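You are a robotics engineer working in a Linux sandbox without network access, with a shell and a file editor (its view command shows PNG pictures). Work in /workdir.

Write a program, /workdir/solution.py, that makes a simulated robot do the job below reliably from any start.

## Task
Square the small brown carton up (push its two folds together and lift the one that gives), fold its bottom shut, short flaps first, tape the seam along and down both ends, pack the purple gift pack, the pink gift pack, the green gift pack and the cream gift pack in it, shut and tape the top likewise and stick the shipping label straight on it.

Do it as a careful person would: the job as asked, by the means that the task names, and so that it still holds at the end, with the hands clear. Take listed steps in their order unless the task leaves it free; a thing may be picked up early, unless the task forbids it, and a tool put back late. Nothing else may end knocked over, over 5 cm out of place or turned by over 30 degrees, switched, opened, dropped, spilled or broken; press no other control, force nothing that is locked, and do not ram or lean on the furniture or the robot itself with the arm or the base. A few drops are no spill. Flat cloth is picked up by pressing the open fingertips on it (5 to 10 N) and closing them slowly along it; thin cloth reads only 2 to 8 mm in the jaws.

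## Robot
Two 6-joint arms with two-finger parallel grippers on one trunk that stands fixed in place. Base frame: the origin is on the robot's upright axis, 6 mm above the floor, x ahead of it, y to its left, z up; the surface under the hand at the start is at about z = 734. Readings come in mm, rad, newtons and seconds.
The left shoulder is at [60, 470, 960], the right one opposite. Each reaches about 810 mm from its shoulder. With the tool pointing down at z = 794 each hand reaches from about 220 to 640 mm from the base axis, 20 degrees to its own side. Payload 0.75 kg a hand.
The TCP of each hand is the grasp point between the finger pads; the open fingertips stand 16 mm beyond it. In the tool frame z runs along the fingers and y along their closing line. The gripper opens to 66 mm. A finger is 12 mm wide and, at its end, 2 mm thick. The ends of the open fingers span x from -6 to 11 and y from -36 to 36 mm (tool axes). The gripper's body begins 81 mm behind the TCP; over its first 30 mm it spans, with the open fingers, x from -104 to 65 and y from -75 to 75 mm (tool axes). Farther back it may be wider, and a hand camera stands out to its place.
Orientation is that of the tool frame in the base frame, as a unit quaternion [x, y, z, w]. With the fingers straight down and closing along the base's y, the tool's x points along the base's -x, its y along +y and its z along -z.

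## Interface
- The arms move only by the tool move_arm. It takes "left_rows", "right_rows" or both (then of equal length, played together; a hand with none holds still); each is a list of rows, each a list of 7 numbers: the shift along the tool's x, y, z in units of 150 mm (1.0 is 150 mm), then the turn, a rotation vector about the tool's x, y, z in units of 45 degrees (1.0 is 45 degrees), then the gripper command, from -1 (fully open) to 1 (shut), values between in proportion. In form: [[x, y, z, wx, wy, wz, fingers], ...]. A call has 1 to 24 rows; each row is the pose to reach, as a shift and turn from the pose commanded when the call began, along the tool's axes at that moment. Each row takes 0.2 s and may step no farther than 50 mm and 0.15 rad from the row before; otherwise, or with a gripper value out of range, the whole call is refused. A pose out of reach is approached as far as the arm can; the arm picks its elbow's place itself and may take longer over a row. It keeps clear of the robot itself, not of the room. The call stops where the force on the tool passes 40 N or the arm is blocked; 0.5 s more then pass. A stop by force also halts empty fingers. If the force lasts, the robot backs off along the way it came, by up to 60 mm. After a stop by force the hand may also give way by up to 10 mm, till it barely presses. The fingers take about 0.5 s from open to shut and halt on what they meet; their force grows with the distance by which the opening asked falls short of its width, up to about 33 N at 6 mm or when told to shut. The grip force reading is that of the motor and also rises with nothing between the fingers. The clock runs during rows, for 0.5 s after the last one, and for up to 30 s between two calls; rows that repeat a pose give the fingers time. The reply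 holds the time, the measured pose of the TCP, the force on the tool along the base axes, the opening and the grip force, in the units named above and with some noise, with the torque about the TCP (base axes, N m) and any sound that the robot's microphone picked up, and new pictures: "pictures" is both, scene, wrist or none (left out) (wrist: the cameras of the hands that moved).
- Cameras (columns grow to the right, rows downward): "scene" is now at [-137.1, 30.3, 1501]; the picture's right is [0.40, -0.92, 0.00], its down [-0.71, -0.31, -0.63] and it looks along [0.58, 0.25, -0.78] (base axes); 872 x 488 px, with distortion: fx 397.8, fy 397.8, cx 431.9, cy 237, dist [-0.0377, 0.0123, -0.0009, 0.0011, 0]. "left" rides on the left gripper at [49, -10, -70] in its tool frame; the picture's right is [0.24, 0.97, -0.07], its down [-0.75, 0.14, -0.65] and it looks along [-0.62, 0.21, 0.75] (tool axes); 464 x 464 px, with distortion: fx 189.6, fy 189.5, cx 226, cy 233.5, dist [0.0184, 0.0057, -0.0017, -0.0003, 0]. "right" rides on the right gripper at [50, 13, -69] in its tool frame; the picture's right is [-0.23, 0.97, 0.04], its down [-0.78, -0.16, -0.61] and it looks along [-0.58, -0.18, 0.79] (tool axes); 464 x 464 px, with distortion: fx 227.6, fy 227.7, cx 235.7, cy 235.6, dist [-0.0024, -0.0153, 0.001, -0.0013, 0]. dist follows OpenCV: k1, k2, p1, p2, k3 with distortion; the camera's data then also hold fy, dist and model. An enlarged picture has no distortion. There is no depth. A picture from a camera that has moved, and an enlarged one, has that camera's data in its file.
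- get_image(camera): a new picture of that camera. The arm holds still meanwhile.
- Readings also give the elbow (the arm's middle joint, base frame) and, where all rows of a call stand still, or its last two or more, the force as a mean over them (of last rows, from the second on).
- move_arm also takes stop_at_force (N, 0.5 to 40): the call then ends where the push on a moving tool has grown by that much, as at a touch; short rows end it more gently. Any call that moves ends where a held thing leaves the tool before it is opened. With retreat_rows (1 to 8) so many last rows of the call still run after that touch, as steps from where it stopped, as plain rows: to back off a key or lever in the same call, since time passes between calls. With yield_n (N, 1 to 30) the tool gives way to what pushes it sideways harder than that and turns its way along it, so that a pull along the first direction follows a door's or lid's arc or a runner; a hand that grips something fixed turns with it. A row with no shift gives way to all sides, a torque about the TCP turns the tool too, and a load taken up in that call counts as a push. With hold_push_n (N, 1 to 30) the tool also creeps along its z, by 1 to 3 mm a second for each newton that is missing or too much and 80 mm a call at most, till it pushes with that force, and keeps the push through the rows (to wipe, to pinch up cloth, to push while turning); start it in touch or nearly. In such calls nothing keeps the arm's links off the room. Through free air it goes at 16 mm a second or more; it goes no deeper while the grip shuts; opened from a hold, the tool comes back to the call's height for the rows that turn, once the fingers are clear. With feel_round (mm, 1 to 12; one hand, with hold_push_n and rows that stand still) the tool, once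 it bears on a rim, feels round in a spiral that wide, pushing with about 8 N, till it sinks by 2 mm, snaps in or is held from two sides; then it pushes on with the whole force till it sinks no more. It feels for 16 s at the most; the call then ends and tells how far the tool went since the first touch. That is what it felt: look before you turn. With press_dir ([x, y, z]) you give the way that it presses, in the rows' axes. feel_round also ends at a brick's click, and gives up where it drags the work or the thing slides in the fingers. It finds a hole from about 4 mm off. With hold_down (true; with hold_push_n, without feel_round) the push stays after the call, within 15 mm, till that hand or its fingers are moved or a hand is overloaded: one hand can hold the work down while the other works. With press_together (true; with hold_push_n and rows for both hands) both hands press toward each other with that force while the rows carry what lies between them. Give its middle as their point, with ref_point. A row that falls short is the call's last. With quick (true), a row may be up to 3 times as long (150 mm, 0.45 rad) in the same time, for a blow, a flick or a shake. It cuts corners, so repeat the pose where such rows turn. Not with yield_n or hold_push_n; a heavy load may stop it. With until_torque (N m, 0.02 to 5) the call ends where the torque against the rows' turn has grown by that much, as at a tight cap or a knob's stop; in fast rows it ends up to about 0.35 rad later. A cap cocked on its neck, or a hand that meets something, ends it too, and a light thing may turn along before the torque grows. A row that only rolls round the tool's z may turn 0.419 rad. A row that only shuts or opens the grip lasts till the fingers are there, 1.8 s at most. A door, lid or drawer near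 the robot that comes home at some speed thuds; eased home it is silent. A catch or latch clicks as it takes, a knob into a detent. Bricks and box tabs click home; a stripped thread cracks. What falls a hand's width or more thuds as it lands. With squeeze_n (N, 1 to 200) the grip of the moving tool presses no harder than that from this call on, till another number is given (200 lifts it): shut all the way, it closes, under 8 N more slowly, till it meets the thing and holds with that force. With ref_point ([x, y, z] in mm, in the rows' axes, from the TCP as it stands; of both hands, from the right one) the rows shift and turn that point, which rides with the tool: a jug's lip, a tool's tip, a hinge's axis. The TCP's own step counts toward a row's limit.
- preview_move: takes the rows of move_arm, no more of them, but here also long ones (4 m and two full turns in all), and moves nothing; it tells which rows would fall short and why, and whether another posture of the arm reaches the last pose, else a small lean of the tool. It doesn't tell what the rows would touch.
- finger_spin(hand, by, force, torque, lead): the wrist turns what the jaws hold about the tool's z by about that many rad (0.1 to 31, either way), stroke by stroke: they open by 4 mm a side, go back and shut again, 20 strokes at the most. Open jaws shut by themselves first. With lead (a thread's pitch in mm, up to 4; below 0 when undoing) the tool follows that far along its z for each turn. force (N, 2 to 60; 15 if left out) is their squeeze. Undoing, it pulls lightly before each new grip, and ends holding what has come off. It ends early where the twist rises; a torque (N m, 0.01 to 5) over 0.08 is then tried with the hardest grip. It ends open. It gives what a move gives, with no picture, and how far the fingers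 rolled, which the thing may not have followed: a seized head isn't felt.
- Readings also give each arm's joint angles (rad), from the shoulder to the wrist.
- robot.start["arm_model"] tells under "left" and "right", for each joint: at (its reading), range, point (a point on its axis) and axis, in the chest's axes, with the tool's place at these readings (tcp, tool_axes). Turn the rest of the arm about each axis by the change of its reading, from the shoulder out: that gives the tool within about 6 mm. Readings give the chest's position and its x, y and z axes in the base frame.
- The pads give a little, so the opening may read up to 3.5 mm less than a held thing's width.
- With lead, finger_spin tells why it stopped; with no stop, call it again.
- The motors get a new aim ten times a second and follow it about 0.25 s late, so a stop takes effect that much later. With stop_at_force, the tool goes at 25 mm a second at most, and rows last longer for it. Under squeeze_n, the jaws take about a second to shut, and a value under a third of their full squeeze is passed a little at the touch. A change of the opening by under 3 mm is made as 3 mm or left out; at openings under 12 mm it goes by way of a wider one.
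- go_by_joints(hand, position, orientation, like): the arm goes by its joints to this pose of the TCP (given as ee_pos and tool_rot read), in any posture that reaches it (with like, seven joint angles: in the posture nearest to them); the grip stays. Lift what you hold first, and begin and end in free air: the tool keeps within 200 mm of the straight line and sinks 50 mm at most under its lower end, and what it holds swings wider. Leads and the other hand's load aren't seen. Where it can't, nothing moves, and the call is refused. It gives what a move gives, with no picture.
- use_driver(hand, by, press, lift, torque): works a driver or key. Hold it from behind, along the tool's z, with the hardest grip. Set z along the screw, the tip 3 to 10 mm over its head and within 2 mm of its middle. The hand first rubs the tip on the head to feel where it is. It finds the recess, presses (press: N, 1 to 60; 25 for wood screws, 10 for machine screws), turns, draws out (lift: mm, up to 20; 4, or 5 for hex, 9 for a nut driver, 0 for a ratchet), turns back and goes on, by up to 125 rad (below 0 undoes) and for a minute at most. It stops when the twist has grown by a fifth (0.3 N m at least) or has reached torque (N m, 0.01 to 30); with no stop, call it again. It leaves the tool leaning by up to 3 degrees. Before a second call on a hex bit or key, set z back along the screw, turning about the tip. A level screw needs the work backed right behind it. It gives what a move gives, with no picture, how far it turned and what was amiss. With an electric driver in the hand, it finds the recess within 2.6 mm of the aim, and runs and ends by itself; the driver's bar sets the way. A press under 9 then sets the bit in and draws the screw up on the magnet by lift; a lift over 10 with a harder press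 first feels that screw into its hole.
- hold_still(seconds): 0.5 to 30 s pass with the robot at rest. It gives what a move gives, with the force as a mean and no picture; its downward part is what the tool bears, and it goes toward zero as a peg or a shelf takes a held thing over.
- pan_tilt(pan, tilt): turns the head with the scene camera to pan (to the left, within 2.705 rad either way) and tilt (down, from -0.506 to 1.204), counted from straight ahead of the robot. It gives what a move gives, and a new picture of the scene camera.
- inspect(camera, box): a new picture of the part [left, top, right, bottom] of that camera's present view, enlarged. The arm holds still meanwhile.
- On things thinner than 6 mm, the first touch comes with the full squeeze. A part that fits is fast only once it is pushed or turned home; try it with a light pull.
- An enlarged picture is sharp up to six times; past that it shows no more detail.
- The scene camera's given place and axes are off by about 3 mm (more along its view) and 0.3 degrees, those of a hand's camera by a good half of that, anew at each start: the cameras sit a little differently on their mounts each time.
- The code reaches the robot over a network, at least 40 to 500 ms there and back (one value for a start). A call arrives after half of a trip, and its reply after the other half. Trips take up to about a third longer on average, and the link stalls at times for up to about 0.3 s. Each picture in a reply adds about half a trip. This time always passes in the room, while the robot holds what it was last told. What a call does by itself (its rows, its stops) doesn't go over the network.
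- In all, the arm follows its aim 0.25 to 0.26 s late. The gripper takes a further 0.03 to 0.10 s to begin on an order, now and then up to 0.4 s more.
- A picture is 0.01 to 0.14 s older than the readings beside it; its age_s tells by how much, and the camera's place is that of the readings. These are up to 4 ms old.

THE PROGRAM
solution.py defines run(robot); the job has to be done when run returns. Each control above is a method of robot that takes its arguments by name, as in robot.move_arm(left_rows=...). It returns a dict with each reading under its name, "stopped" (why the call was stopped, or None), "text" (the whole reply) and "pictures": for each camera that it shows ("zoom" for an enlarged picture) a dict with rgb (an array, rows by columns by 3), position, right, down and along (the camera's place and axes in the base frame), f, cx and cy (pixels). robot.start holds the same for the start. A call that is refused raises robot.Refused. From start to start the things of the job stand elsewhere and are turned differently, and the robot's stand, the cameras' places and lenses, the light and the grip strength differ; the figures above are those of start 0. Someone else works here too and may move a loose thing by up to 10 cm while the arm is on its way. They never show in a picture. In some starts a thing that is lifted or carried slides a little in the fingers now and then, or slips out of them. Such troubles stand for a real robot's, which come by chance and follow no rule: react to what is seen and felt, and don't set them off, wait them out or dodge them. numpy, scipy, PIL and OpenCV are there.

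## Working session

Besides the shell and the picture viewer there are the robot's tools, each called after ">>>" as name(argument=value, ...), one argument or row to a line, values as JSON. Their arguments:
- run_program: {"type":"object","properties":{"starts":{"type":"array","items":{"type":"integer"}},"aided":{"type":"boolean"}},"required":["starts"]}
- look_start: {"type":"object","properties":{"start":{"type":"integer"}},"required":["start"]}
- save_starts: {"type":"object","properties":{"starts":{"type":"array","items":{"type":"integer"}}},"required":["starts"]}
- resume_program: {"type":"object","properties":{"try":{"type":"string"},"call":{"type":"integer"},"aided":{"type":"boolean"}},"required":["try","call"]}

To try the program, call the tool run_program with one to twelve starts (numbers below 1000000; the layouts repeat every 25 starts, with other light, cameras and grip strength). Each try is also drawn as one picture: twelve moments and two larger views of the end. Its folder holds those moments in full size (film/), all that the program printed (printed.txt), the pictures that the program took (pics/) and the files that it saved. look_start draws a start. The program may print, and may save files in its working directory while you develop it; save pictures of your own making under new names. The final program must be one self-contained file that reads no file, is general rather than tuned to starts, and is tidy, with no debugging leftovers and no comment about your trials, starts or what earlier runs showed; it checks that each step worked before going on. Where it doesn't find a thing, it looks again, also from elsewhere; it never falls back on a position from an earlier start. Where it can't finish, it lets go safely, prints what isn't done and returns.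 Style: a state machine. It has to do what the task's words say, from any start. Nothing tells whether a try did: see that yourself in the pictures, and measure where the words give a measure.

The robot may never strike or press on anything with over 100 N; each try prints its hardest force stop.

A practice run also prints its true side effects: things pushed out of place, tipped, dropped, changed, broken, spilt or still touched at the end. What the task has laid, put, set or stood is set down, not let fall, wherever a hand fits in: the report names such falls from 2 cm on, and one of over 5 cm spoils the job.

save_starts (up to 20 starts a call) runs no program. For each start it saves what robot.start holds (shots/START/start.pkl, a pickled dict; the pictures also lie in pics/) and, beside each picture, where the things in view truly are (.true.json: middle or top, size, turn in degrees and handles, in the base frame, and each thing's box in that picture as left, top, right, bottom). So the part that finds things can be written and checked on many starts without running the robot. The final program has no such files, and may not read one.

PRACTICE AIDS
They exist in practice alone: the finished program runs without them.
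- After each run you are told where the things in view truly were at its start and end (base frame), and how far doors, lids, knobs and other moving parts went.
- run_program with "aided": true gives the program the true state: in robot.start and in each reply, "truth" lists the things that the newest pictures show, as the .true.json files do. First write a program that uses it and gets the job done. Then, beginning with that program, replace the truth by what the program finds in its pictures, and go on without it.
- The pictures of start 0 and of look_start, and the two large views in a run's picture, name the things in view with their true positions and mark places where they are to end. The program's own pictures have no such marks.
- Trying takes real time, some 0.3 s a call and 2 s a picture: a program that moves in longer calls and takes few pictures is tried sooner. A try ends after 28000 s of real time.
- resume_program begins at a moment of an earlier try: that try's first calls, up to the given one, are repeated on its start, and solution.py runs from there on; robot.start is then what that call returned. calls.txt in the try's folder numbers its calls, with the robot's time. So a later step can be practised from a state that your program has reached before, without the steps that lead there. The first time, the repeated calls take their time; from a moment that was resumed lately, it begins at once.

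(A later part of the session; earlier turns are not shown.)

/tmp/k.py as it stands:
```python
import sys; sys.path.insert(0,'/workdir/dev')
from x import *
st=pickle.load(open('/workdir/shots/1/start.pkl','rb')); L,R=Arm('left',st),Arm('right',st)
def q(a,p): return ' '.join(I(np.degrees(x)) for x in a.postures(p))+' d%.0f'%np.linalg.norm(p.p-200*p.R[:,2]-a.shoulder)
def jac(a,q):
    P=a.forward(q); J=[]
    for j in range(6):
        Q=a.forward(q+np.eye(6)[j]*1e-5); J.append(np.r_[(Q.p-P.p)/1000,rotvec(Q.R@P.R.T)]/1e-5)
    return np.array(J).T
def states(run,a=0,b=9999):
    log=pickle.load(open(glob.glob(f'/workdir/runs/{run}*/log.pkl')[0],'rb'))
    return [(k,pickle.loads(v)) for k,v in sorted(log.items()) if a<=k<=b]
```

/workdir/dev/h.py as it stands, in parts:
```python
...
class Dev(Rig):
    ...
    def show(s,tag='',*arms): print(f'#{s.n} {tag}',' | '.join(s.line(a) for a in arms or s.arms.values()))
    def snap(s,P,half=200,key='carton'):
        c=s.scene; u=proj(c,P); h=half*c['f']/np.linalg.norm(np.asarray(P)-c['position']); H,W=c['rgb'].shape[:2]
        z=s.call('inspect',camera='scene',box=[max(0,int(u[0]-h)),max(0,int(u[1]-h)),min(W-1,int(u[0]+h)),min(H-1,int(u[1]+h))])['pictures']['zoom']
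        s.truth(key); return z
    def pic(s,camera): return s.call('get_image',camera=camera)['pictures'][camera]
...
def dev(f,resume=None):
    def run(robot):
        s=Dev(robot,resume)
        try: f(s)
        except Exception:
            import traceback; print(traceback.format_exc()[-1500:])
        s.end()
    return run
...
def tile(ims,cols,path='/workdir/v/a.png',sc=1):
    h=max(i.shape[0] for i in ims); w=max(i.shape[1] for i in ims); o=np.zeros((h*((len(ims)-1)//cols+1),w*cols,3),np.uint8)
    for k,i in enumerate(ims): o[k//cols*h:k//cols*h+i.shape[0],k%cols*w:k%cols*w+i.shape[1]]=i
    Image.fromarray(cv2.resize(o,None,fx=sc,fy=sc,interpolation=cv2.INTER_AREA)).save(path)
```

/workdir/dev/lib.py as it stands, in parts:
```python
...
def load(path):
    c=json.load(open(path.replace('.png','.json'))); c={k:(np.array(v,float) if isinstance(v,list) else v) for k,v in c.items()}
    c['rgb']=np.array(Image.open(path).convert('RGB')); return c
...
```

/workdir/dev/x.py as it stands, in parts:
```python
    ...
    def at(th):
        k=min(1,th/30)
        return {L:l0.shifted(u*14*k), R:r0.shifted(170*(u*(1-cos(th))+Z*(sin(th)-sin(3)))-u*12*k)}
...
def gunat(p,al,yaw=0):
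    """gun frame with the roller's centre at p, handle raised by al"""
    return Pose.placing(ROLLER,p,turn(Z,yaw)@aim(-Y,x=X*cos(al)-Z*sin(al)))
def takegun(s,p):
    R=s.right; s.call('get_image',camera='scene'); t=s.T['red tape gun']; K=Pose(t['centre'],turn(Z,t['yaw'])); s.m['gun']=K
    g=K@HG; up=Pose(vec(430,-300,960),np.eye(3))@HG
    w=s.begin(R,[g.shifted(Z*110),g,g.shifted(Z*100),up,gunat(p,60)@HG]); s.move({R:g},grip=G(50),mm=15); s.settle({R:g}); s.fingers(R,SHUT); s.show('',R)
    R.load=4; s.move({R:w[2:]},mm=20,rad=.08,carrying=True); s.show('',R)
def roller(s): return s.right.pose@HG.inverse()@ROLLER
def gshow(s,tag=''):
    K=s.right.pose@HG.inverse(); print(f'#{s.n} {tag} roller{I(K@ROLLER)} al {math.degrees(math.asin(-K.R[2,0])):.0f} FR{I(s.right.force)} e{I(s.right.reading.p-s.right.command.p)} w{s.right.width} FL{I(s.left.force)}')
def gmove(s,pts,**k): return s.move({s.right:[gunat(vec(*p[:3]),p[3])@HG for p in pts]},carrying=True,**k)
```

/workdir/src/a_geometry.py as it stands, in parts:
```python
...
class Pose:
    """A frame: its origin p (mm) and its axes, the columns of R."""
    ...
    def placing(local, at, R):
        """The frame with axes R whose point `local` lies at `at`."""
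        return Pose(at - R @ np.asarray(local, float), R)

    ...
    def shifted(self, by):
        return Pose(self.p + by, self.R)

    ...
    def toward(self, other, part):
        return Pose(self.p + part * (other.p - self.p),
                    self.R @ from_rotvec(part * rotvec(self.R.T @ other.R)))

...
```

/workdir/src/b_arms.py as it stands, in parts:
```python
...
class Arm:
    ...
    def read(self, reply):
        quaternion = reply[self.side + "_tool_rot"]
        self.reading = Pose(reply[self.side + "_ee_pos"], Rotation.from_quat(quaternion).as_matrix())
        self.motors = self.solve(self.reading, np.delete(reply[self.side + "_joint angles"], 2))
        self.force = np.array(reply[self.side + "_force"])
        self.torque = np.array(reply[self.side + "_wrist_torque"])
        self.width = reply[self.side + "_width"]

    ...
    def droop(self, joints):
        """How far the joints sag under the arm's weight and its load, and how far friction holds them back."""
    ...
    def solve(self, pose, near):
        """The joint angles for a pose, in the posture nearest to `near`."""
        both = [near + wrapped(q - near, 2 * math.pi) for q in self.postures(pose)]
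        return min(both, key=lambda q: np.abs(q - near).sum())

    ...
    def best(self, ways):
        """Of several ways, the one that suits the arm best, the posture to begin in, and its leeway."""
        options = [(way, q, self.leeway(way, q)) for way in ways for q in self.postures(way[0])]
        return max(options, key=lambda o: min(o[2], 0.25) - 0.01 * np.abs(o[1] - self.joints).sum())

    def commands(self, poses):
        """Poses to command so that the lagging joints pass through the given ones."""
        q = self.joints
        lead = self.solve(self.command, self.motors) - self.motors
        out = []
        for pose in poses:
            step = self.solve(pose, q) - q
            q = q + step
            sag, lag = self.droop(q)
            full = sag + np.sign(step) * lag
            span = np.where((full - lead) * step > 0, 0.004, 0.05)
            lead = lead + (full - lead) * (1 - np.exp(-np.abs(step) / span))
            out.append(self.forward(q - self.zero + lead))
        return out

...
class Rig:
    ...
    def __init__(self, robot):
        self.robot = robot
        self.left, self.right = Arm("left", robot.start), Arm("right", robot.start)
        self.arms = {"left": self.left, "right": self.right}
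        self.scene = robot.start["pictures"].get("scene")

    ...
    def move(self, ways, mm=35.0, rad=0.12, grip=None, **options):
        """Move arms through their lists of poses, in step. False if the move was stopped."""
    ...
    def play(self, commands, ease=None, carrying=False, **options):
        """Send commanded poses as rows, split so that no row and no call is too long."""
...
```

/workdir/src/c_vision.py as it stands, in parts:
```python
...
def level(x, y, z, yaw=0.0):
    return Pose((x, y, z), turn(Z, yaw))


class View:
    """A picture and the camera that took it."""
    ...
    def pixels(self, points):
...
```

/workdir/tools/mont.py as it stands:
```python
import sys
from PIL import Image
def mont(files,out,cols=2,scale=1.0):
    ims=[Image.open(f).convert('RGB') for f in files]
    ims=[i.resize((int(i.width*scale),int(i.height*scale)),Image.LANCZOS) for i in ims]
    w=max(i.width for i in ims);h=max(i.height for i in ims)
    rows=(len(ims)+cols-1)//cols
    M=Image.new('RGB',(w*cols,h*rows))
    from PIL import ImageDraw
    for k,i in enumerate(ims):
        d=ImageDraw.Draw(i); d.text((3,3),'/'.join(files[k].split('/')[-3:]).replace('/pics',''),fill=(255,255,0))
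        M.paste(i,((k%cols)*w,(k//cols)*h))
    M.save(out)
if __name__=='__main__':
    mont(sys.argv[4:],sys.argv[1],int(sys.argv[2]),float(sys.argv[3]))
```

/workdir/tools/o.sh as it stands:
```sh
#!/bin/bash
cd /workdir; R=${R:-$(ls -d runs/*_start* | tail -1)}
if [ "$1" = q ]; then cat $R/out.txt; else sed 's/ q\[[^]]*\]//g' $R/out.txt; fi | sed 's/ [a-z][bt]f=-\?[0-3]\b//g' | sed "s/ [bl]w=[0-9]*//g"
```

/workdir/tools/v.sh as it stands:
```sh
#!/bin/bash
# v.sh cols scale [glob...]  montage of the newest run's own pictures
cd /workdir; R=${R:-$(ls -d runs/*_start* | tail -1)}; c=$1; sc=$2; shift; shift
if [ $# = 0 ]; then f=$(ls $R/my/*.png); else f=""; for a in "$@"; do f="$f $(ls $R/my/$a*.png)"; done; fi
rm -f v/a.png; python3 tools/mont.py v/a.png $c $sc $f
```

>>> resume_program(
  try="041_start1",
  call=95,
  aided=true,
)

```text
start 1: the program ran to its end; ended at 189 s after 17 calls; force stops 0; side effects: order carton front bottom is still touched; order gun is still touched; order carton back bottom is still touched; picture: runs/045_start1/film.png
truly, at the start (base frame, mm): small brown carton middle [378.0, 60.0, 737.0], turned -99.0 degrees; purple gift pack middle [364.0, 347.0, 752.0], turned -127.0 degrees; small brown carton inside top [334.0, 67.0, 824.0], turned -99.0 degrees; pink gift pack middle [479.0, 327.0, 752.0], turned -82.0 degrees; green gift pack middle [597.0, 325.0, 752.0], turned -115.0 degrees; cream gift pack middle [710.0, 328.0, 752.0], turned -96.0 degrees; shipping label middle [672.0, -265.0, 811.0], turned -93.0 degrees; small brown carton back wall middle [352.0, -108.0, 747.0], turned to 178.0 degrees (shut 90.0, open 0.0); small brown carton back bottom flap middle [260.0, -94.0, 747.0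], turned to 0.0 degrees (shut 90.0, open 0.0); small brown carton back top flap middle [445.0, -122.0, 747.0], turned to 0.0 degrees (shut 90.0, open 0.0); small brown carton left wall middle [383.0, 95.0, 744.0], turned to 2.0 degrees (shut 90.0, open 0.0); small brown carton front bottom flap middle [285.0, 74.0, 737.0], turned to 0.0 degrees (shut 90.0, open 0.0); small brown carton front top flap middle [471.0, 46.0, 737.0], turned to 0.0 degrees (shut 90.0, open 0.0); small brown carton left bottom flap middle [294.0, 108.0, 744.0], turned to 0.0 degrees (shut 90.0, open 0.0); small brown carton left top flap middle [472.0, 81.0, 744.0], turned to 0.0 degrees (shut 90.0, open 0.0); red tape gun middle [443.0, -438.0, 765.0], turned 4.0 degrees
truly, at the end (base frame, mm): small brown carton middle [428.0, -59.0, 872.0], turned 2.0 degrees; purple gift pack middle [364.0, 347.0, 752.0], turned -127.0 degrees; small brown carton inside top [426.0, 27.0, 916.0], turned 2.0 degrees; pink gift pack middle [479.0, 327.0, 752.0], turned -82.0 degrees; green gift pack middle [597.0, 325.0, 752.0], turned -115.0 degrees; cream gift pack middle [710.0, 328.0, 752.0], turned -96.0 degrees; shipping label middle [672.0, -265.0, 811.0], turned -93.0 degrees; small brown carton front bottom flap middle [427.0, -16.0, 922.0], turned to 90.3 degrees (shut 90.0, open 0.0); small brown carton left bottom flap middle [345.0, 26.0, 919.0], turned to 90.0 degrees (shut 90.0, open 0.0); small brown carton back bottom flap middle [421.0, 71.0, 923.0], turned to 89.7 degrees (shut 90.0, open 0.0); red tape gun middle [528.0, 32.0, 1077.0], turned 3.0 degrees; small brown carton left wall middle [302.0, 24.0, 872.0], turned to 91.2 degrees (shut 90.0, open 0.0); small brown carton right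 bottom flap middle [502.0, 29.0, 919.0], turned to 90.0 degrees (shut 90.0, open 0.0); small brown carton back wall middle [419.0, 114.0, 872.0], turned to 88.8 degrees (shut 90.0, open 0.0); small brown carton right wall middle [546.0, 31.0, 872.0], turned to 91.2 degrees (shut 90.0, open 0.0); small brown carton left top flap middle [302.0, 24.0, 782.0], turned to -0.0 degrees (shut 90.0, open 0.0)
truly, parts that move: small brown carton back wall turns from 90 (shut) to 0 (open) degrees: 178 at the start, 88.8 to 178 on the way, 88.8 at the end; small brown carton back bottom flap turns from 90 (shut) to 0 (open) degrees: 0 at the start, 0 to 89.7 on the way, 89.7 at the end; small brown carton back top flap turns from 90 (shut) to 0 (open) degrees: 0 at the start, 0 to 0 on the way, 0 at the end; small brown carton left wall turns from 90 (shut) to 0 (open) degrees: 2 at the start, 2 to 91.2 on the way, 91.2 at the end; small brown carton front bottom flap turns from 90 (shut) to 0 (open) degrees: 0 at the start, 0 to 90.3 on the way, 90.3 at the end; small brown carton front top flap turns from 90 (shut) to 0 (open) degrees: 0 at the start, 0 to 6.1 on the way, 6.1 at the end; small brown carton left bottom flap turns from 90 (shut) to 0 (open) degrees: 0 at the start, 0 to 90 on the way, 90 at the end; small brown carton left top flap turns from 90 (shut) to 0 (open) degrees: 0 at the start, 0 to 0 on the way, -0 at the end
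```

```bash
cd /workdir && tools/o.sh
```

```text
#96  l p[396,18,929] e[4,-3,5] F[-2,1,19] w65.9
#101  r p[408,-461,771] e[-1,-1,-4] F[0,0,1] w21.8
#103  r p[497,-136,1143] e[1,-2,-19] F[-8,-3,-6] w21.8
#103  roller[558,-130,974] al 61 FR[-8,-3,-6] e[1,-2,-19] w21.8 FL[-3,2,21]
#104  roller[588,33,967] al 63 FR[-12,-8,-8] e[4,3,-22] w21.8 FL[-2,1,22]
#105  roller[587,28,837] al 64 FR[5,4,-4] e[0,3,-39] w21.8 FL[-3,3,22]
#106 575 roller[587,20,835] al 63 FR[30,17,-7] e[21,-3,-79] w21.8 FL[-3,0,22]
#107 566 roller[578,18,835] al 63 FR[34,16,-8] e[29,-9,-84] w22.6 FL[-4,2,22]
#108 push roller[569,32,872] al 62 FR[14,7,-5] e[18,-2,-48] w21.8 FL[-2,1,21]
#109 TRUTH [ [428,-59,872] yaw 2.0 tilt 90] [red tape gun [545,35,1020] yaw 4.0 tilt 92] bbf=90 fbf=90 ftf=6 lbf=90 rbf=90 rw=91
#110 895 roller[560,41,908] al 61 FR[12,8,-4] e[5,5,-49] w21.8 FL[-2,2,21]
#111 925 roller[555,28,931] al 61 FR[4,3,-4] e[-2,5,-47] w21.8 FL[-2,1,22]
#112 TRUTH [ [428,-59,872] yaw 2.0 tilt 90] [red tape gun [528,32,1077] yaw 3.0 tilt 92] bbf=90 fbf=90 ftf=6 lbf=90 rbf=90 rw=91
```

```bash
cd /workdir && cat > tools/j.py <<'E'
exec(open('/tmp/k.py').read())
run,a,b=sys.argv[1],int(sys.argv[2]),int(sys.argv[3]); side=(sys.argv+['right'])[4]; last=None
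for k,d in states(run,a,b):
    a=d[side]
    if last is None or abs(a.motors-last).max()>.002:
        e=a.solve(a.command,a.motors)-a.motors; sag,lag=a.droop(a.joints)
        print(k,'q',I(np.degrees(a.motors)),'e',I(e*1000),'dq',I((a.motors-(a.motors if last is None else last))*1000),'sag',I(sag*1000),'lag',I(lag*1000)); last=a.motors
E
cp /tmp/k.py tools/k.py; sed -i "s#/tmp/k.py#/workdir/tools/k.py#" tools/j.py; python3 tools/j.py 045 103 112
```

```text
103 q [20,13,83,75,58,64] e [3,-13,-24,19,-5,-4] dq [0,0,0,0,0,0] sag [0,-30,-11,11,-1,-5] lag [4,23,8,8,5,5]
104 q [35,41,38,59,52,92] e [-3,-22,-14,12,3,-13] dq [267,484,-785,-282,-107,497] sag [0,-38,-11,8,-5,-4] lag [4,29,9,7,7,5]
105 q [34,42,60,77,43,66] e [-2,-52,-7,7,-6,-4] dq [-8,20,384,314,-151,-463] sag [0,-38,-11,8,-1,-4] lag [4,29,8,7,5,5]
106 q [35,40,65,79,41,61] e [19,-120,3,9,12,19] dq [3,-38,81,37,-41,-74] sag [0,-38,-11,8,0,-4] lag [4,28,8,7,5,5]
107 q [35,38,68,81,40,59] e [32,-125,-5,-1,24,46] dq [6,-34,61,33,-9,-40] sag [0,-37,-11,8,0,-4] lag [4,28,8,7,5,5]
108 q [36,36,66,80,42,62] e [18,-85,26,27,-6,-4] dq [13,-40,-31,-28,30,50] sag [0,-37,-11,8,0,-5] lag [4,28,9,7,5,5]
110 q [37,34,64,75,42,68] e [-2,-59,-23,2,2,4] dq [21,-39,-44,-75,7,104] sag [0,-37,-11,8,-1,-5] lag [4,28,9,7,5,5]
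111 q [37,30,65,72,42,72] e [-12,-24,-76,-10,24,31] dq [-1,-65,27,-57,-9,70] sag [0,-36,-12,8,-2,-5] lag [4,27,9,7,6,5]
```

```bash
cd /workdir && cat > /tmp/a.py <<'E'
exec(open('/tmp/k.py').read())
path=[(160,45,62),(160,-55,62),(136,-55,62),(136,10,60),(60,12,45),(-123,12,40),(-136,-55,40),(-136,-55,62),(-170,0,62)]
def tr(way,q):
    T=[q]
    for a,b in zip(way,way[1:]):
        for k in range(8): T.append(R.solve(a.toward(b,(k+1)/8),T[-1]))
    return np.array(T)
out=[]
for tilt in (20,5,-10):
  for side in (-15,0,15):
    H=Pose.placing((0,0,16),(-30,-20,-8),aim(-Z*cos(tilt)+X*sin(tilt),y=Y))
    if side: continue
    for psi in (-30,-15,0,15,30):
      for x,y in ((400,0),(440,0)):
        o=[]
        for top in (926,843):
            way=[gunat(level(x,y,top,psi)@(s,0,z),al,psi)@H for s,z,al in path]
            w,q0,lee=R.best([way]); T=tr(way,q0)
            d=max(np.linalg.norm(p.p-200*p.R[:,2]-R.shoulder) for p in way)
            o.append(f"lee {lee:5.2f} q4 {I(np.degrees([T[:,3].min(),T[:,3].max()]))} q5min {np.degrees(abs(T[:,4]).min()):3.0f} d {d:.0f}")
        print(tilt,psi,x,y,' | '.join(o))
E
python3 /tmp/a.py
```

```text
20 -30 400 0 lee  0.12 q4 [43,149] q5min   1 d 475 | lee -1.50 q4 [123,261] q5min  10 d 455
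20 -30 440 0 lee  0.48 q4 [23,125] q5min   1 d 497 | lee -1.45 q4 [102,258] q5min  12 d 462
20 -15 400 0 lee -1.59 q4 [64,266] q5min  10 d 506 | lee -0.97 q4 [90,230] q5min  22 d 471
20 -15 440 0 lee -1.53 q4 [61,263] q5min  10 d 535 | lee -0.82 q4 [82,222] q5min  20 d 502
20 0 400 0 lee -0.43 q4 [66,199] q5min   7 d 550 | lee -0.28 q4 [79,191] q5min  22 d 519
20 0 440 0 lee -0.11 q4 [62,181] q5min  14 d 580 | lee -0.10 q4 [74,181] q5min  24 d 551
20 15 400 0 lee  0.28 q4 [64,140] q5min  30 d 599 | lee  0.38 q4 [72,151] q5min  40 d 570
20 15 440 0 lee -0.02 q4 [63,129] q5min  37 d 630 | lee  0.17 q4 [67,141] q5min  45 d 603
20 30 400 0 lee -0.02 q4 [69,100] q5min  62 d 648 | lee -0.02 q4 [69,110] q5min  64 d 622
20 30 440 0 lee -0.02 q4 [69,95] q5min  66 d 679 | lee -0.06 q4 [70,103] q5min  67 d 654
5 -30 400 0 lee -1.09 q4 [121,237] q5min  24 d 445 | lee -0.87 q4 [141,225] q5min  33 d 423
5 -30 440 0 lee -0.97 q4 [112,230] q5min  24 d 475 | lee -0.76 q4 [133,218] q5min  33 d 447
5 -15 400 0 lee -0.46 q4 [99,201] q5min  26 d 491 | lee -0.37 q4 [113,196] q5min  41 d 465
5 -15 440 0 lee -0.27 q4 [93,190] q5min  25 d 522 | lee -0.23 q4 [107,188] q5min  40 d 498
5 0 400 0 lee  0.19 q4 [88,164] q5min  33 d 544 | lee  0.14 q4 [97,167] q5min  48 d 521
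5 0 440 0 lee  0.37 q4 [84,154] q5min  37 d 577 | lee  0.29 q4 [92,158] q5min  49 d 555
5 15 400 0 lee  0.24 q4 [82,127] q5min  55 d 601 | lee  0.21 q4 [87,132] q5min  63 d 579
5 15 440 0 lee -0.02 q4 [80,119] q5min  60 d 633 | lee -0.06 q4 [82,125] q5min  66 d 613
5 30 400 0 lee -0.02 q4 [84,96] q5min  80 d 655 | lee -0.14 q4 [85,99] q5min  81 d 636
5 30 440 0 lee -0.02 q4 [85,92] q5min  84 d 688 | lee -0.14 q4 [85,94] q5min  84 d 669
-10 -30 400 0 lee -0.51 q4 [135,204] q5min  44 d 438 | lee -0.44 q4 [142,200] q5min  55 d 419
-10 -30 440 0 lee -0.38 q4 [129,197] q5min  42 d 470 | lee -0.33 q4 [137,194] q5min  54 d 452
-10 -15 400 0 lee  0.02 q4 [116,174] q5min  48 d 493 | lee -0.00 q4 [122,175] q5min  62 d 475
-10 -15 440 0 lee  0.15 q4 [111,166] q5min  48 d 526 | lee  0.12 q4 [118,168] q5min  61 d 510
-10 0 400 0 lee  0.41 q4 [104,146] q5min  58 d 552 | lee  0.26 q4 [108,148] q5min  70 d 537
-10 0 440 0 lee  0.26 q4 [100,139] q5min  60 d 586 | lee  0.12 q4 [105,141] q5min  70 d 571
-10 15 400 0 lee -0.02 q4 [96,117] q5min  75 d 612 | lee -0.04 q4 [100,119] q5min  80 d 598
-10 15 440 0 lee -0.09 q4 [97,112] q5min  78 d 646 | lee -0.22 q4 [98,115] q5min  80 d 632
-10 30 400 0 lee -0.09 q4 [92,99] q5min  90 d 668 | lee -0.22 q4 [91,99] q5min  91 d 655
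-10 30 440 0 lee -0.09 q4 [89,99] q5min  92 d 701 | lee -0.21 q4 [88,99] q5min  93 d 689
```

```bash
cd /workdir && python3 - <<'E'
p='/workdir/src/b_arms.py'; t=open(p).read()
t=t.replace('''            full = sag + np.sign(step) * lag
''','''            full = sag + np.sign(step) * lag
            lead = sag + (lead - sag) * np.exp(-np.abs(step).max() / 0.08)
''')
open(p,'w').write(t)
E
sed -i 's/^HG=.*/HG=Pose.placing((2,0,16),(-38,-20,-12),aim(-Z*cos(2)+X*sin(2),y=Y))/' dev/x.py
cat > solution.py <<'E'
import sys; sys.path.insert(0,'/workdir/dev')
from x import *
def f(s):
    L,R=s.left,s.right
    s.play({L:[L.command]*6},hold_push_n=20,hold_down=True,press_dir=(L.command.R.T@-Z).tolist()); s.show('',L)
    p=vec(540,-130,980); takegun(s,p); gshow(s)
    gmove(s,[(590,31,960,62)],mm=20); gshow(s); s.snap(vec(520,31,926),150,'gun')
    gmove(s,[(590,31,872,62)],mm=10); gshow(s)
    for x in (575,566): gmove(s,[(x,31,872,62)],mm=4); gshow(s,x)
    D=lambda d,n=3:dict(hold_push_n=n,press_dir=(R.command.R.T@d).tolist())
    s.play({R:[R.command]*6},**D(-X)); gshow(s,'push')
    for z in (900,928): gmove(s,[(roller(s)[0],31,z,62)],mm=5,**D(-X)); gshow(s,z)
    s.snap(vec(520,31,926),150,'gun|carton')
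    gmove(s,[(558,31,940,58),(548,31,944,54),(535,31,940,50)],mm=4,rad=.04); gshow(s)
    gmove(s,[(495,30,roller(s)[2],45)],mm=5,rad=.04,**D(-Z)); gshow(s)
    s.snap(vec(480,31,926),150,'gun|carton')
    l=L.pose; s.move({L:[l.shifted(Z*8),l.shifted(Z*8+Y*72),l.shifted(Y*72)]},mm=12)
    s.play({L:[L.command]*8},hold_push_n=20,hold_down=True,press_dir=(L.command.R.T@-Z).tolist()); s.show('',L); s.snap(vec(480,31,926),150,'gun|carton')
    for x in (430,370,310): gmove(s,[(x,27,roller(s)[2],40)],mm=6,rad=.04,**D(-Z)); gshow(s)
    s.snap(vec(380,31,926),150,'gun|carton'); s.pic('left')
    gmove(s,[(296,25,936,40),(288,25,928,40),(287,25,915,40)],mm=4); gshow(s)
    gmove(s,[(roller(s)[0],25,868,40)],mm=4,**D(X)); gshow(s); s.snap(vec(330,31,926),150,'gun|carton')
    for al in (48,56,64): gmove(s,[(*roller(s),al)],mm=4,rad=.03,**D(X)); gshow(s)
    s.snap(vec(330,31,926),150,'gun|carton'); s.pic('right')
run=dev(f,('041',95))
E
python3 tools/dry.py
```

```text
dry ok
```

>>> resume_program(
  try="041_start1",
  call=95,
  aided=true,
)

```text
start 1: the program ran to its end; ended at 239 s after 37 calls; force stops 0; side effects: order carton back bottom is still touched; order gun is still touched; picture: runs/046_start1/film.png
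truly, at the start (base frame, mm): small brown carton middle [378.0, 60.0, 737.0], turned -99.0 degrees; purple gift pack middle [364.0, 347.0, 752.0], turned -127.0 degrees; small brown carton inside top [334.0, 67.0, 824.0], turned -99.0 degrees; pink gift pack middle [479.0, 327.0, 752.0], turned -82.0 degrees; green gift pack middle [597.0, 325.0, 752.0], turned -115.0 degrees; cream gift pack middle [710.0, 328.0, 752.0], turned -96.0 degrees; shipping label middle [672.0, -265.0, 811.0], turned -93.0 degrees; small brown carton back wall middle [352.0, -108.0, 747.0], turned to 178.0 degrees (shut 90.0, open 0.0); small brown carton back bottom flap middle [260.0, -94.0, 747.0], turned to 0.0 degrees (shut 90.0, open 0.0); small brown carton back top flap middle [445.0, -122.0, 747.0], turned to 0.0 degrees (shut 90.0, open 0.0); small brown carton left wall middle [383.0, 95.0, 744.0], turned to 2.0 degrees (shut 90.0, open 0.0); small brown carton front bottom flap middle [285.0, 74.0, 737.0], turned to 0.0 degrees (shut 90.0, open 0.0); small brown carton front top flap middle [471.0, 46.0, 737.0], turned to 0.0 degrees (shut 90.0, open 0.0); small brown carton left bottom flap middle [294.0, 108.0, 744.0], turned to 0.0 degrees (shut 90.0, open 0.0); small brown carton left top flap middle [472.0, 81.0, 744.0], turned to 0.0 degrees (shut 90.0, open 0.0); red tape gun middle [443.0, -438.0, 765.0], turned 4.0 degrees
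truly, at the end (base frame, mm): small brown carton middle [298.0, -58.0, 875.0], turned -11.0 degrees; purple gift pack middle [364.0, 347.0, 752.0], turned -127.0 degrees; small brown carton inside top [314.0, 29.0, 918.0], turned -11.0 degrees; pink gift pack middle [479.0, 327.0, 752.0], turned -82.0 degrees; green gift pack middle [597.0, 325.0, 752.0], turned -115.0 degrees; cream gift pack middle [710.0, 328.0, 752.0], turned -96.0 degrees; shipping label middle [672.0, -265.0, 811.0], turned -93.0 degrees; small brown carton back bottom flap middle [328.0, 70.0, 923.0], turned to 90.0 degrees (shut 90.0, open 0.0); small brown carton right bottom flap middle [394.0, 15.0, 920.0], turned to 89.7 degrees (shut 90.0, open 0.0); red tape gun middle [406.0, 51.0, 1092.0], turned -20.0 degrees; small brown carton back wall middle [336.0, 112.0, 872.0], turned to 92.3 degrees (shut 90.0, open 0.0); small brown carton right wall middle [436.0, 5.0, 873.0], turned to 87.7 degrees (shut 90.0, open 0.0); small brown carton front bottom flap middle [306.0, -14.0, 925.0], turned to 90.0 degrees (shut 90.0, open 0.0); small brown carton left bottom flap middle [239.0, 41.0, 920.0], turned to 89.7 degrees (shut 90.0, open 0.0); small brown carton right top flap middle [436.0, 3.0, 783.0], turned to 0.1 degrees (shut 90.0, open 0.0); small brown carton left wall middle [197.0, 50.0, 873.0], turned to 87.7 degrees (shut 90.0, open 0.0)
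truly, parts that move: small brown carton back wall turns from 90 (shut) to 0 (open) degrees: 178 at the start, 88.8 to 178 on the way, 92.3 at the end; small brown carton back bottom flap turns from 90 (shut) to 0 (open) degrees: 0 at the start, 0 to 90 on the way, 90 at the end; small brown carton back top flap turns from 90 (shut) to 0 (open) degrees: 0 at the start, -0.4 to 10.5 on the way, 6.2 at the end; small brown carton left wall turns from 90 (shut) to 0 (open) degrees: 2 at the start, 2 to 91.2 on the way, 87.7 at the end; small brown carton front bottom flap turns from 90 (shut) to 0 (open) degrees: 0 at the start, 0 to 90.3 on the way, 90 at the end; small brown carton front top flap turns from 90 (shut) to 0 (open) degrees: 0 at the start, 0 to 6.2 on the way, 0.5 at the end; small brown carton left bottom flap turns from 90 (shut) to 0 (open) degrees: 0 at the start, 0 to 90 on the way, 89.7 at the end; small brown carton left top flap turns from 90 (shut) to 0 (open) degrees: 0 at the start, 0 to 0 on the way, -0 at the end
```

```bash
cd /workdir && tools/o.sh && tools/v.sh 3 0.6 '1*'
```

```text
#96  l p[396,18,929] e[4,-3,5] F[-2,1,19] w65.9
#100  r p[409,-460,768] e[1,1,0] F[0,0,2] w21.8
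#102  r p[473,-135,1152] e[0,-1,-12] F[1,0,-1] w21.8
#102  roller[537,-131,983] al 60 FR[1,0,-1] e[0,-1,-12] w21.8 FL[-3,2,23]
#103  roller[586,29,950] al 62 FR[-10,-8,-6] e[1,0,-25] w21.8 FL[-3,2,22]
#104 TRUTH [red tape gun [562,36,1101] yaw -2.0 tilt 89]
#105  roller[587,33,866] al 63 FR[1,2,-1] e[1,3,-16] w21.8 FL[-2,3,22]
#106   !! ['stopped in row 5 (right hand): the arm was blocked; the commanded pose is now the measured one']
#106 575 roller[586,22,833] al 63 FR[0,-1,-2] e[0,0,0] w21.8 FL[-2,0,3]
#107   !! ['stopped in row 9 (right hand): the arm was blocked; the commanded pose is now the measured one']
#107 566 roller[585,20,832] al 63 FR[-5,-3,-1] e[0,0,0] w21.8 FL[-1,0,3]
#108 push roller[586,18,832] al 62 FR[7,2,2] e[-2,-3,-1] w21.8 FL[-1,0,3]
#109   !! ['stopped in row 10 (right hand): the arm was blocked; the commanded pose is now the measured one']
#109 900 roller[581,16,838] al 63 FR[1,-1,-2] e[0,0,0] w21.8 FL[-1,1,4]
#110   !! ['stopped in row 6 (right hand): the arm was blocked; the commanded pose is now the measured one']
#110 928 roller[580,13,834] al 63 FR[3,1,-2] e[0,0,0] w21.8 FL[-2,2,2]
#111 TRUTH [ [424,-60,872] yaw 1.0 tilt 90] [red tape gun [559,23,986] yaw -6.0 tilt 88] bbf=88 fbf=89 ftf=5 lbf=90 rbf=90
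#112   !! ['stopped in row 9 (right hand): the arm was blocked; the commanded pose is now the measured one']
#112  roller[581,8,832] al 63 FR[1,1,-3] e[0,0,0] w21.8 FL[-2,2,2]
#114  roller[547,17,860] al 41 FR[21,2,8] e[44,-17,-17] w21.8 FL[-11,1,-2]
#115 TRUTH [ [369,-62,872] yaw 4.0 tilt 90] [red tape gun [469,13,992] yaw 0.0 tilt 97] bbf=89 fbf=90 lbf=90 rbf=90 rw=88
#117  l p[387,75,930] e[4,-5,1] F[-4,7,21] w65.9
#118 TRUTH [ [351,-52,872] yaw 5.0 tilt 90] [red tape gun [446,27,991] yaw 1.0 tilt 95] bbf=90 fbf=90 lbf=90 rbf=90 rw=88
#119  roller[473,21,877] al 34 FR[16,2,3] e[31,-7,-27] w25.2 FL[-4,2,22]
#120  roller[423,15,873] al 34 FR[20,0,0] e[42,-9,-44] w28.5 FL[-7,2,22]
#121  roller[398,-2,863] al 33 FR[30,-2,2] e[73,-17,-51] w30.0 FL[-6,0,21]
#122 TRUTH [ [294,-55,872] yaw -11.0 tilt 90] [red tape gun [309,3,996] yaw -5.0 tilt 96] bbf=90 btf=8 fbf=77 lbf=90
#124   !! ['heard: rip, rip']
#125  roller[313,32,894] al 34 FR[3,-1,8] e[15,0,-43] w27.4 FL[-8,3,22]
#126   !! ['heard: rip', 'stopped in row 5 (right hand): the arm was blocked; the commanded pose is now the measured one']
#126  roller[350,39,877] al 27 FR[1,0,0] e[0,0,0] w28.9 FL[0,-2,2]
#127 TRUTH [ [298,-53,872] yaw -11.0 tilt 90] [red tape gun [250,28,998] yaw 0.0 tilt 94] bbf=90 btf=10 fbf=90 lbf=90 rbf=90 rw=88
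#128  roller[376,50,911] al 45 FR[-5,-5,2] e[17,1,-3] w25.9 FL[2,4,3]
#129  roller[401,57,938] al 54 FR[-6,-6,3] e[18,-2,8] w22.6 FL[3,1,2]
#130  roller[421,60,946] al 66 FR[-7,-7,-1] e[23,-2,-6] w21.8 FL[3,1,2]
#131 TRUTH [ [298,-58,875] yaw -11.0 tilt 91] [red tape gun [406,51,1092] yaw -20.0 tilt 83] bbf=90 btf=6 fbf=90 lbf=90 rbf=90 rw=88
```

View /workdir/v/a.png

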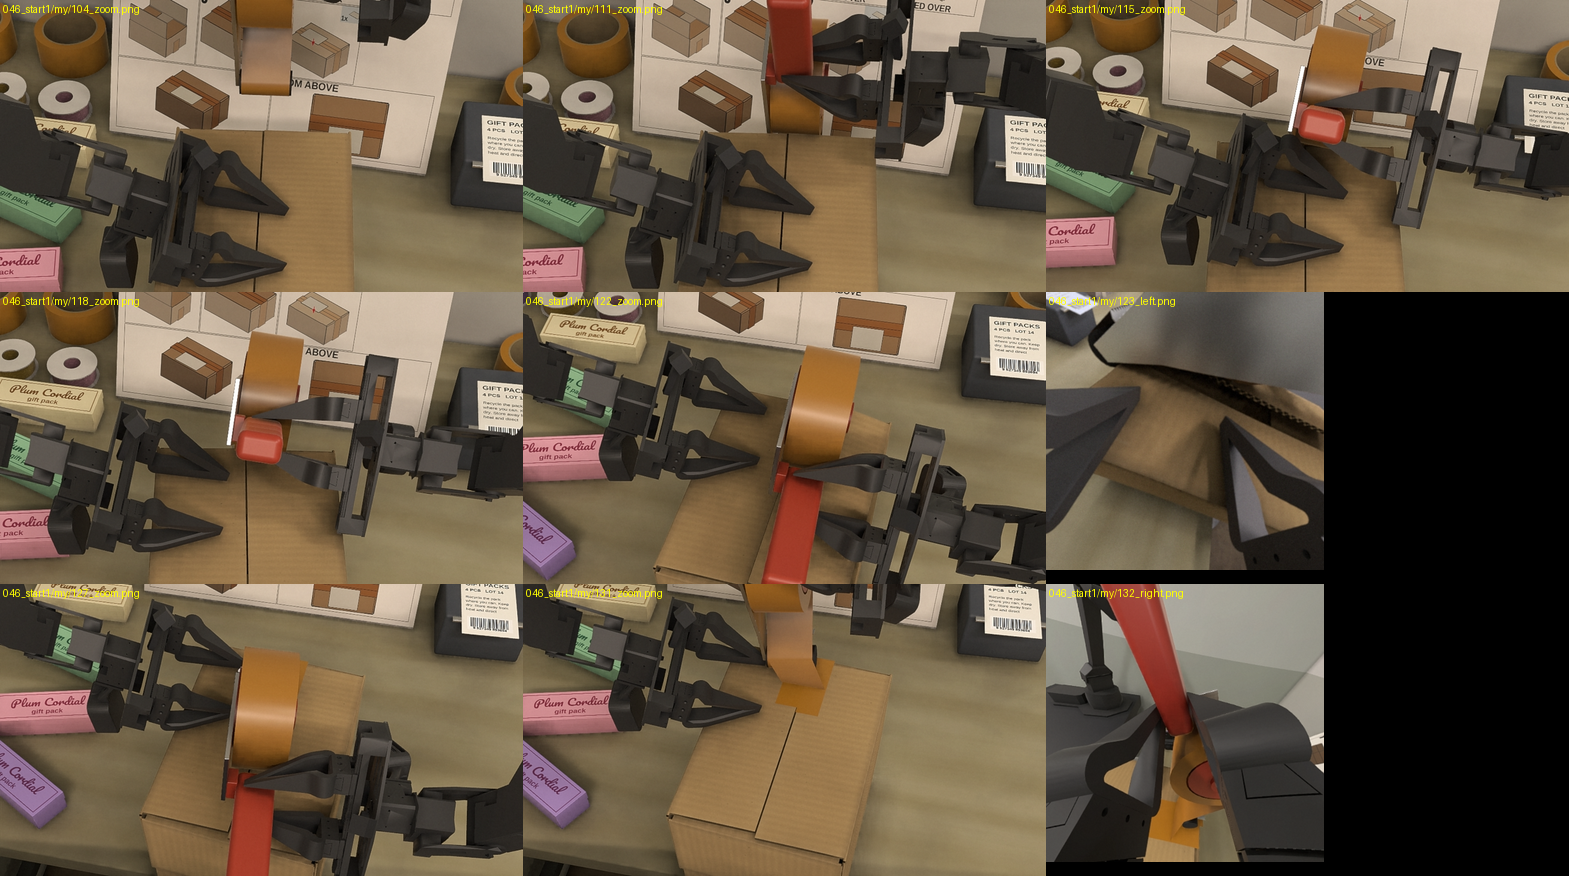

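```bash
cd /workdir && python3 tools/j.py 046 102 114; sed -n '/^#105/,/^#108/p' runs/046*/full.txt | cut -c1-260; grep -n -m3 -E '^ *(106|107)\b' runs/046*/calls.txt | cut -c1-900; ls runs/046*/
```

```text
102 q [18,15,89,95,69,47] e [4,-8,-12,22,-3,-4] dq [0,0,0,0,0,0] sag [0,-29,-10,13,2,-5] lag [4,22,8,9,6,5]
103 q [32,44,46,89,55,65] e [1,1,-64,-5,0,25] dq [249,499,-743,-103,-252,320] sag [0,-38,-11,11,0,-4] lag [4,29,8,8,5,5]
105 q [32,48,55,98,56,50] e [-2,-24,10,24,3,-29] dq [-2,71,152,154,16,-260] sag [0,-38,-11,11,2,-4] lag [4,29,8,8,6,5]
106 q [32,48,61,101,55,43] e [0,0,0,0,0,0] dq [-1,-4,107,57,-21,-117] sag [0,-38,-11,11,3,-4] lag [4,29,8,8,6,5]
107 q [32,47,63,103,54,42] e [0,0,0,0,0,0] dq [-1,-12,33,25,-2,-28] sag [0,-38,-11,10,4,-4] lag [4,29,8,8,6,5]
108 q [32,46,65,104,54,39] e [0,13,-34,-27,0,52] dq [0,-13,34,27,0,-52] sag [0,-38,-11,10,4,-5] lag [4,29,8,8,6,5]
109 q [32,45,65,102,54,42] e [0,0,0,0,0,0] dq [2,-18,-3,-36,-7,53] sag [0,-37,-11,10,4,-4] lag [4,28,8,8,6,5]
110 q [32,45,65,102,54,42] e [0,0,0,0,0,0] dq [-1,0,6,-7,-7,7] sag [0,-37,-11,10,4,-4] lag [4,28,8,8,6,5]
112 q [32,45,66,102,53,41] e [0,0,0,0,0,0] dq [-2,-10,23,6,-9,-20] sag [0,-37,-11,10,4,-4] lag [4,28,8,8,6,5]
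113 q [38,34,93,125,58,-3] e [44,-76,31,-67,-36,88] dq [107,-180,468,398,84,-775] sag [0,-34,-10,7,8,-7] lag [4,25,7,7,8,6]
114 q [39,33,97,129,59,-9] e [63,-77,36,-83,-38,95] dq [11,-19,57,63,13,-108] sag [0,-33,-10,7,8,-7] lag [4,25,7,6,8,6]
#105 t=176.0 move_arm r p[532,29,1038] e[4,1,-110] F[1,2,-1] w21.8 q[32,49,54,96,57,49]
#106 t=178.2 move_arm r p[531,23,1006] e[0,-3,-49] F[0,-1,-2] w21.8 q[32,49,60,99,56,42]
   !! ['stopped in row 5 (right hand): the arm was blocked; the commanded pose is now the measured one']
#107 t=180.7 move_arm r p[530,20,1004] e[-1,-3,-2] F[-5,-3,-1] w21.8 q[32,48,62,101,56,41]
   !! ['stopped in row 9 (right hand): the arm was blocked; the commanded pose is now the measured one']
#108 t=182.7 move_arm r p[528,18,1003] e[-2,-3,-1] F[7,2,2] w21.8 q[32,47,64,102,56,38]
106:106 178.2 s move_arm
107:107 180.7 s move_arm
calls.txt
film
film.png
full.txt
log.pkl
my
out.txt
pics
printed.txt
solution.py
```

```bash
cd /workdir
cat > tools/lay.py <<'E'
exec(open('/workdir/tools/k.py').read())
ims=[]
for k in range(12):
    c=pickle.load(open(f'/workdir/shots/{k}/start.pkl','rb'))['pictures']['scene']; T={t['name']:t for t in json.load(open(f'/workdir/shots/{k}/pics/000_scene.true.json'))['things']}
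    v=View(c); z=T['small brown carton']['centre'][2]-1.5; sc=.42
    ys,xs=np.meshgrid(np.arange(580,-560,-1/sc),np.arange(800,120,-1/sc)); im=v.at(v.pixels(np.stack([xs,ys,0*xs+z],-1)),c['rgb']).copy()
    px=lambda P:np.array([[(580-p[1])*sc,(800-p[0])*sc] for p in P]).astype(np.int32)
    box=lambda F,a,b,col:cv2.polylines(im,[px(F@[(a,b,0),(a,-b,0),(-a,-b,0),(-a,b,0)])],True,col,1)
    box(level(415,-55,0),124,89,(0,255,255))
    if 'red tape gun' in T:
        t=T['red tape gun']; K=level(*t['centre'],t['yaw']); cv2.circle(im,tuple(map(int,px([K@(37,10,0)])[0])),int(53*sc),(255,0,255)); cv2.polylines(im,[px(K@[(-150,-19,0),(0,-19,0),(150,-49,0)])],False,(255,0,255),2)
    if 'shipping label' in T: t=T['shipping label']; box(level(*t['centre'],t['yaw']+90)@Pose((25,0,0)),59,60,(255,255,0))
    cv2.putText(im,str(k),(3,14),0,.5,(255,255,0)); ims.append(im)
tile(ims,4)
E
python3 tools/lay.py
```

```text
(no output)
```

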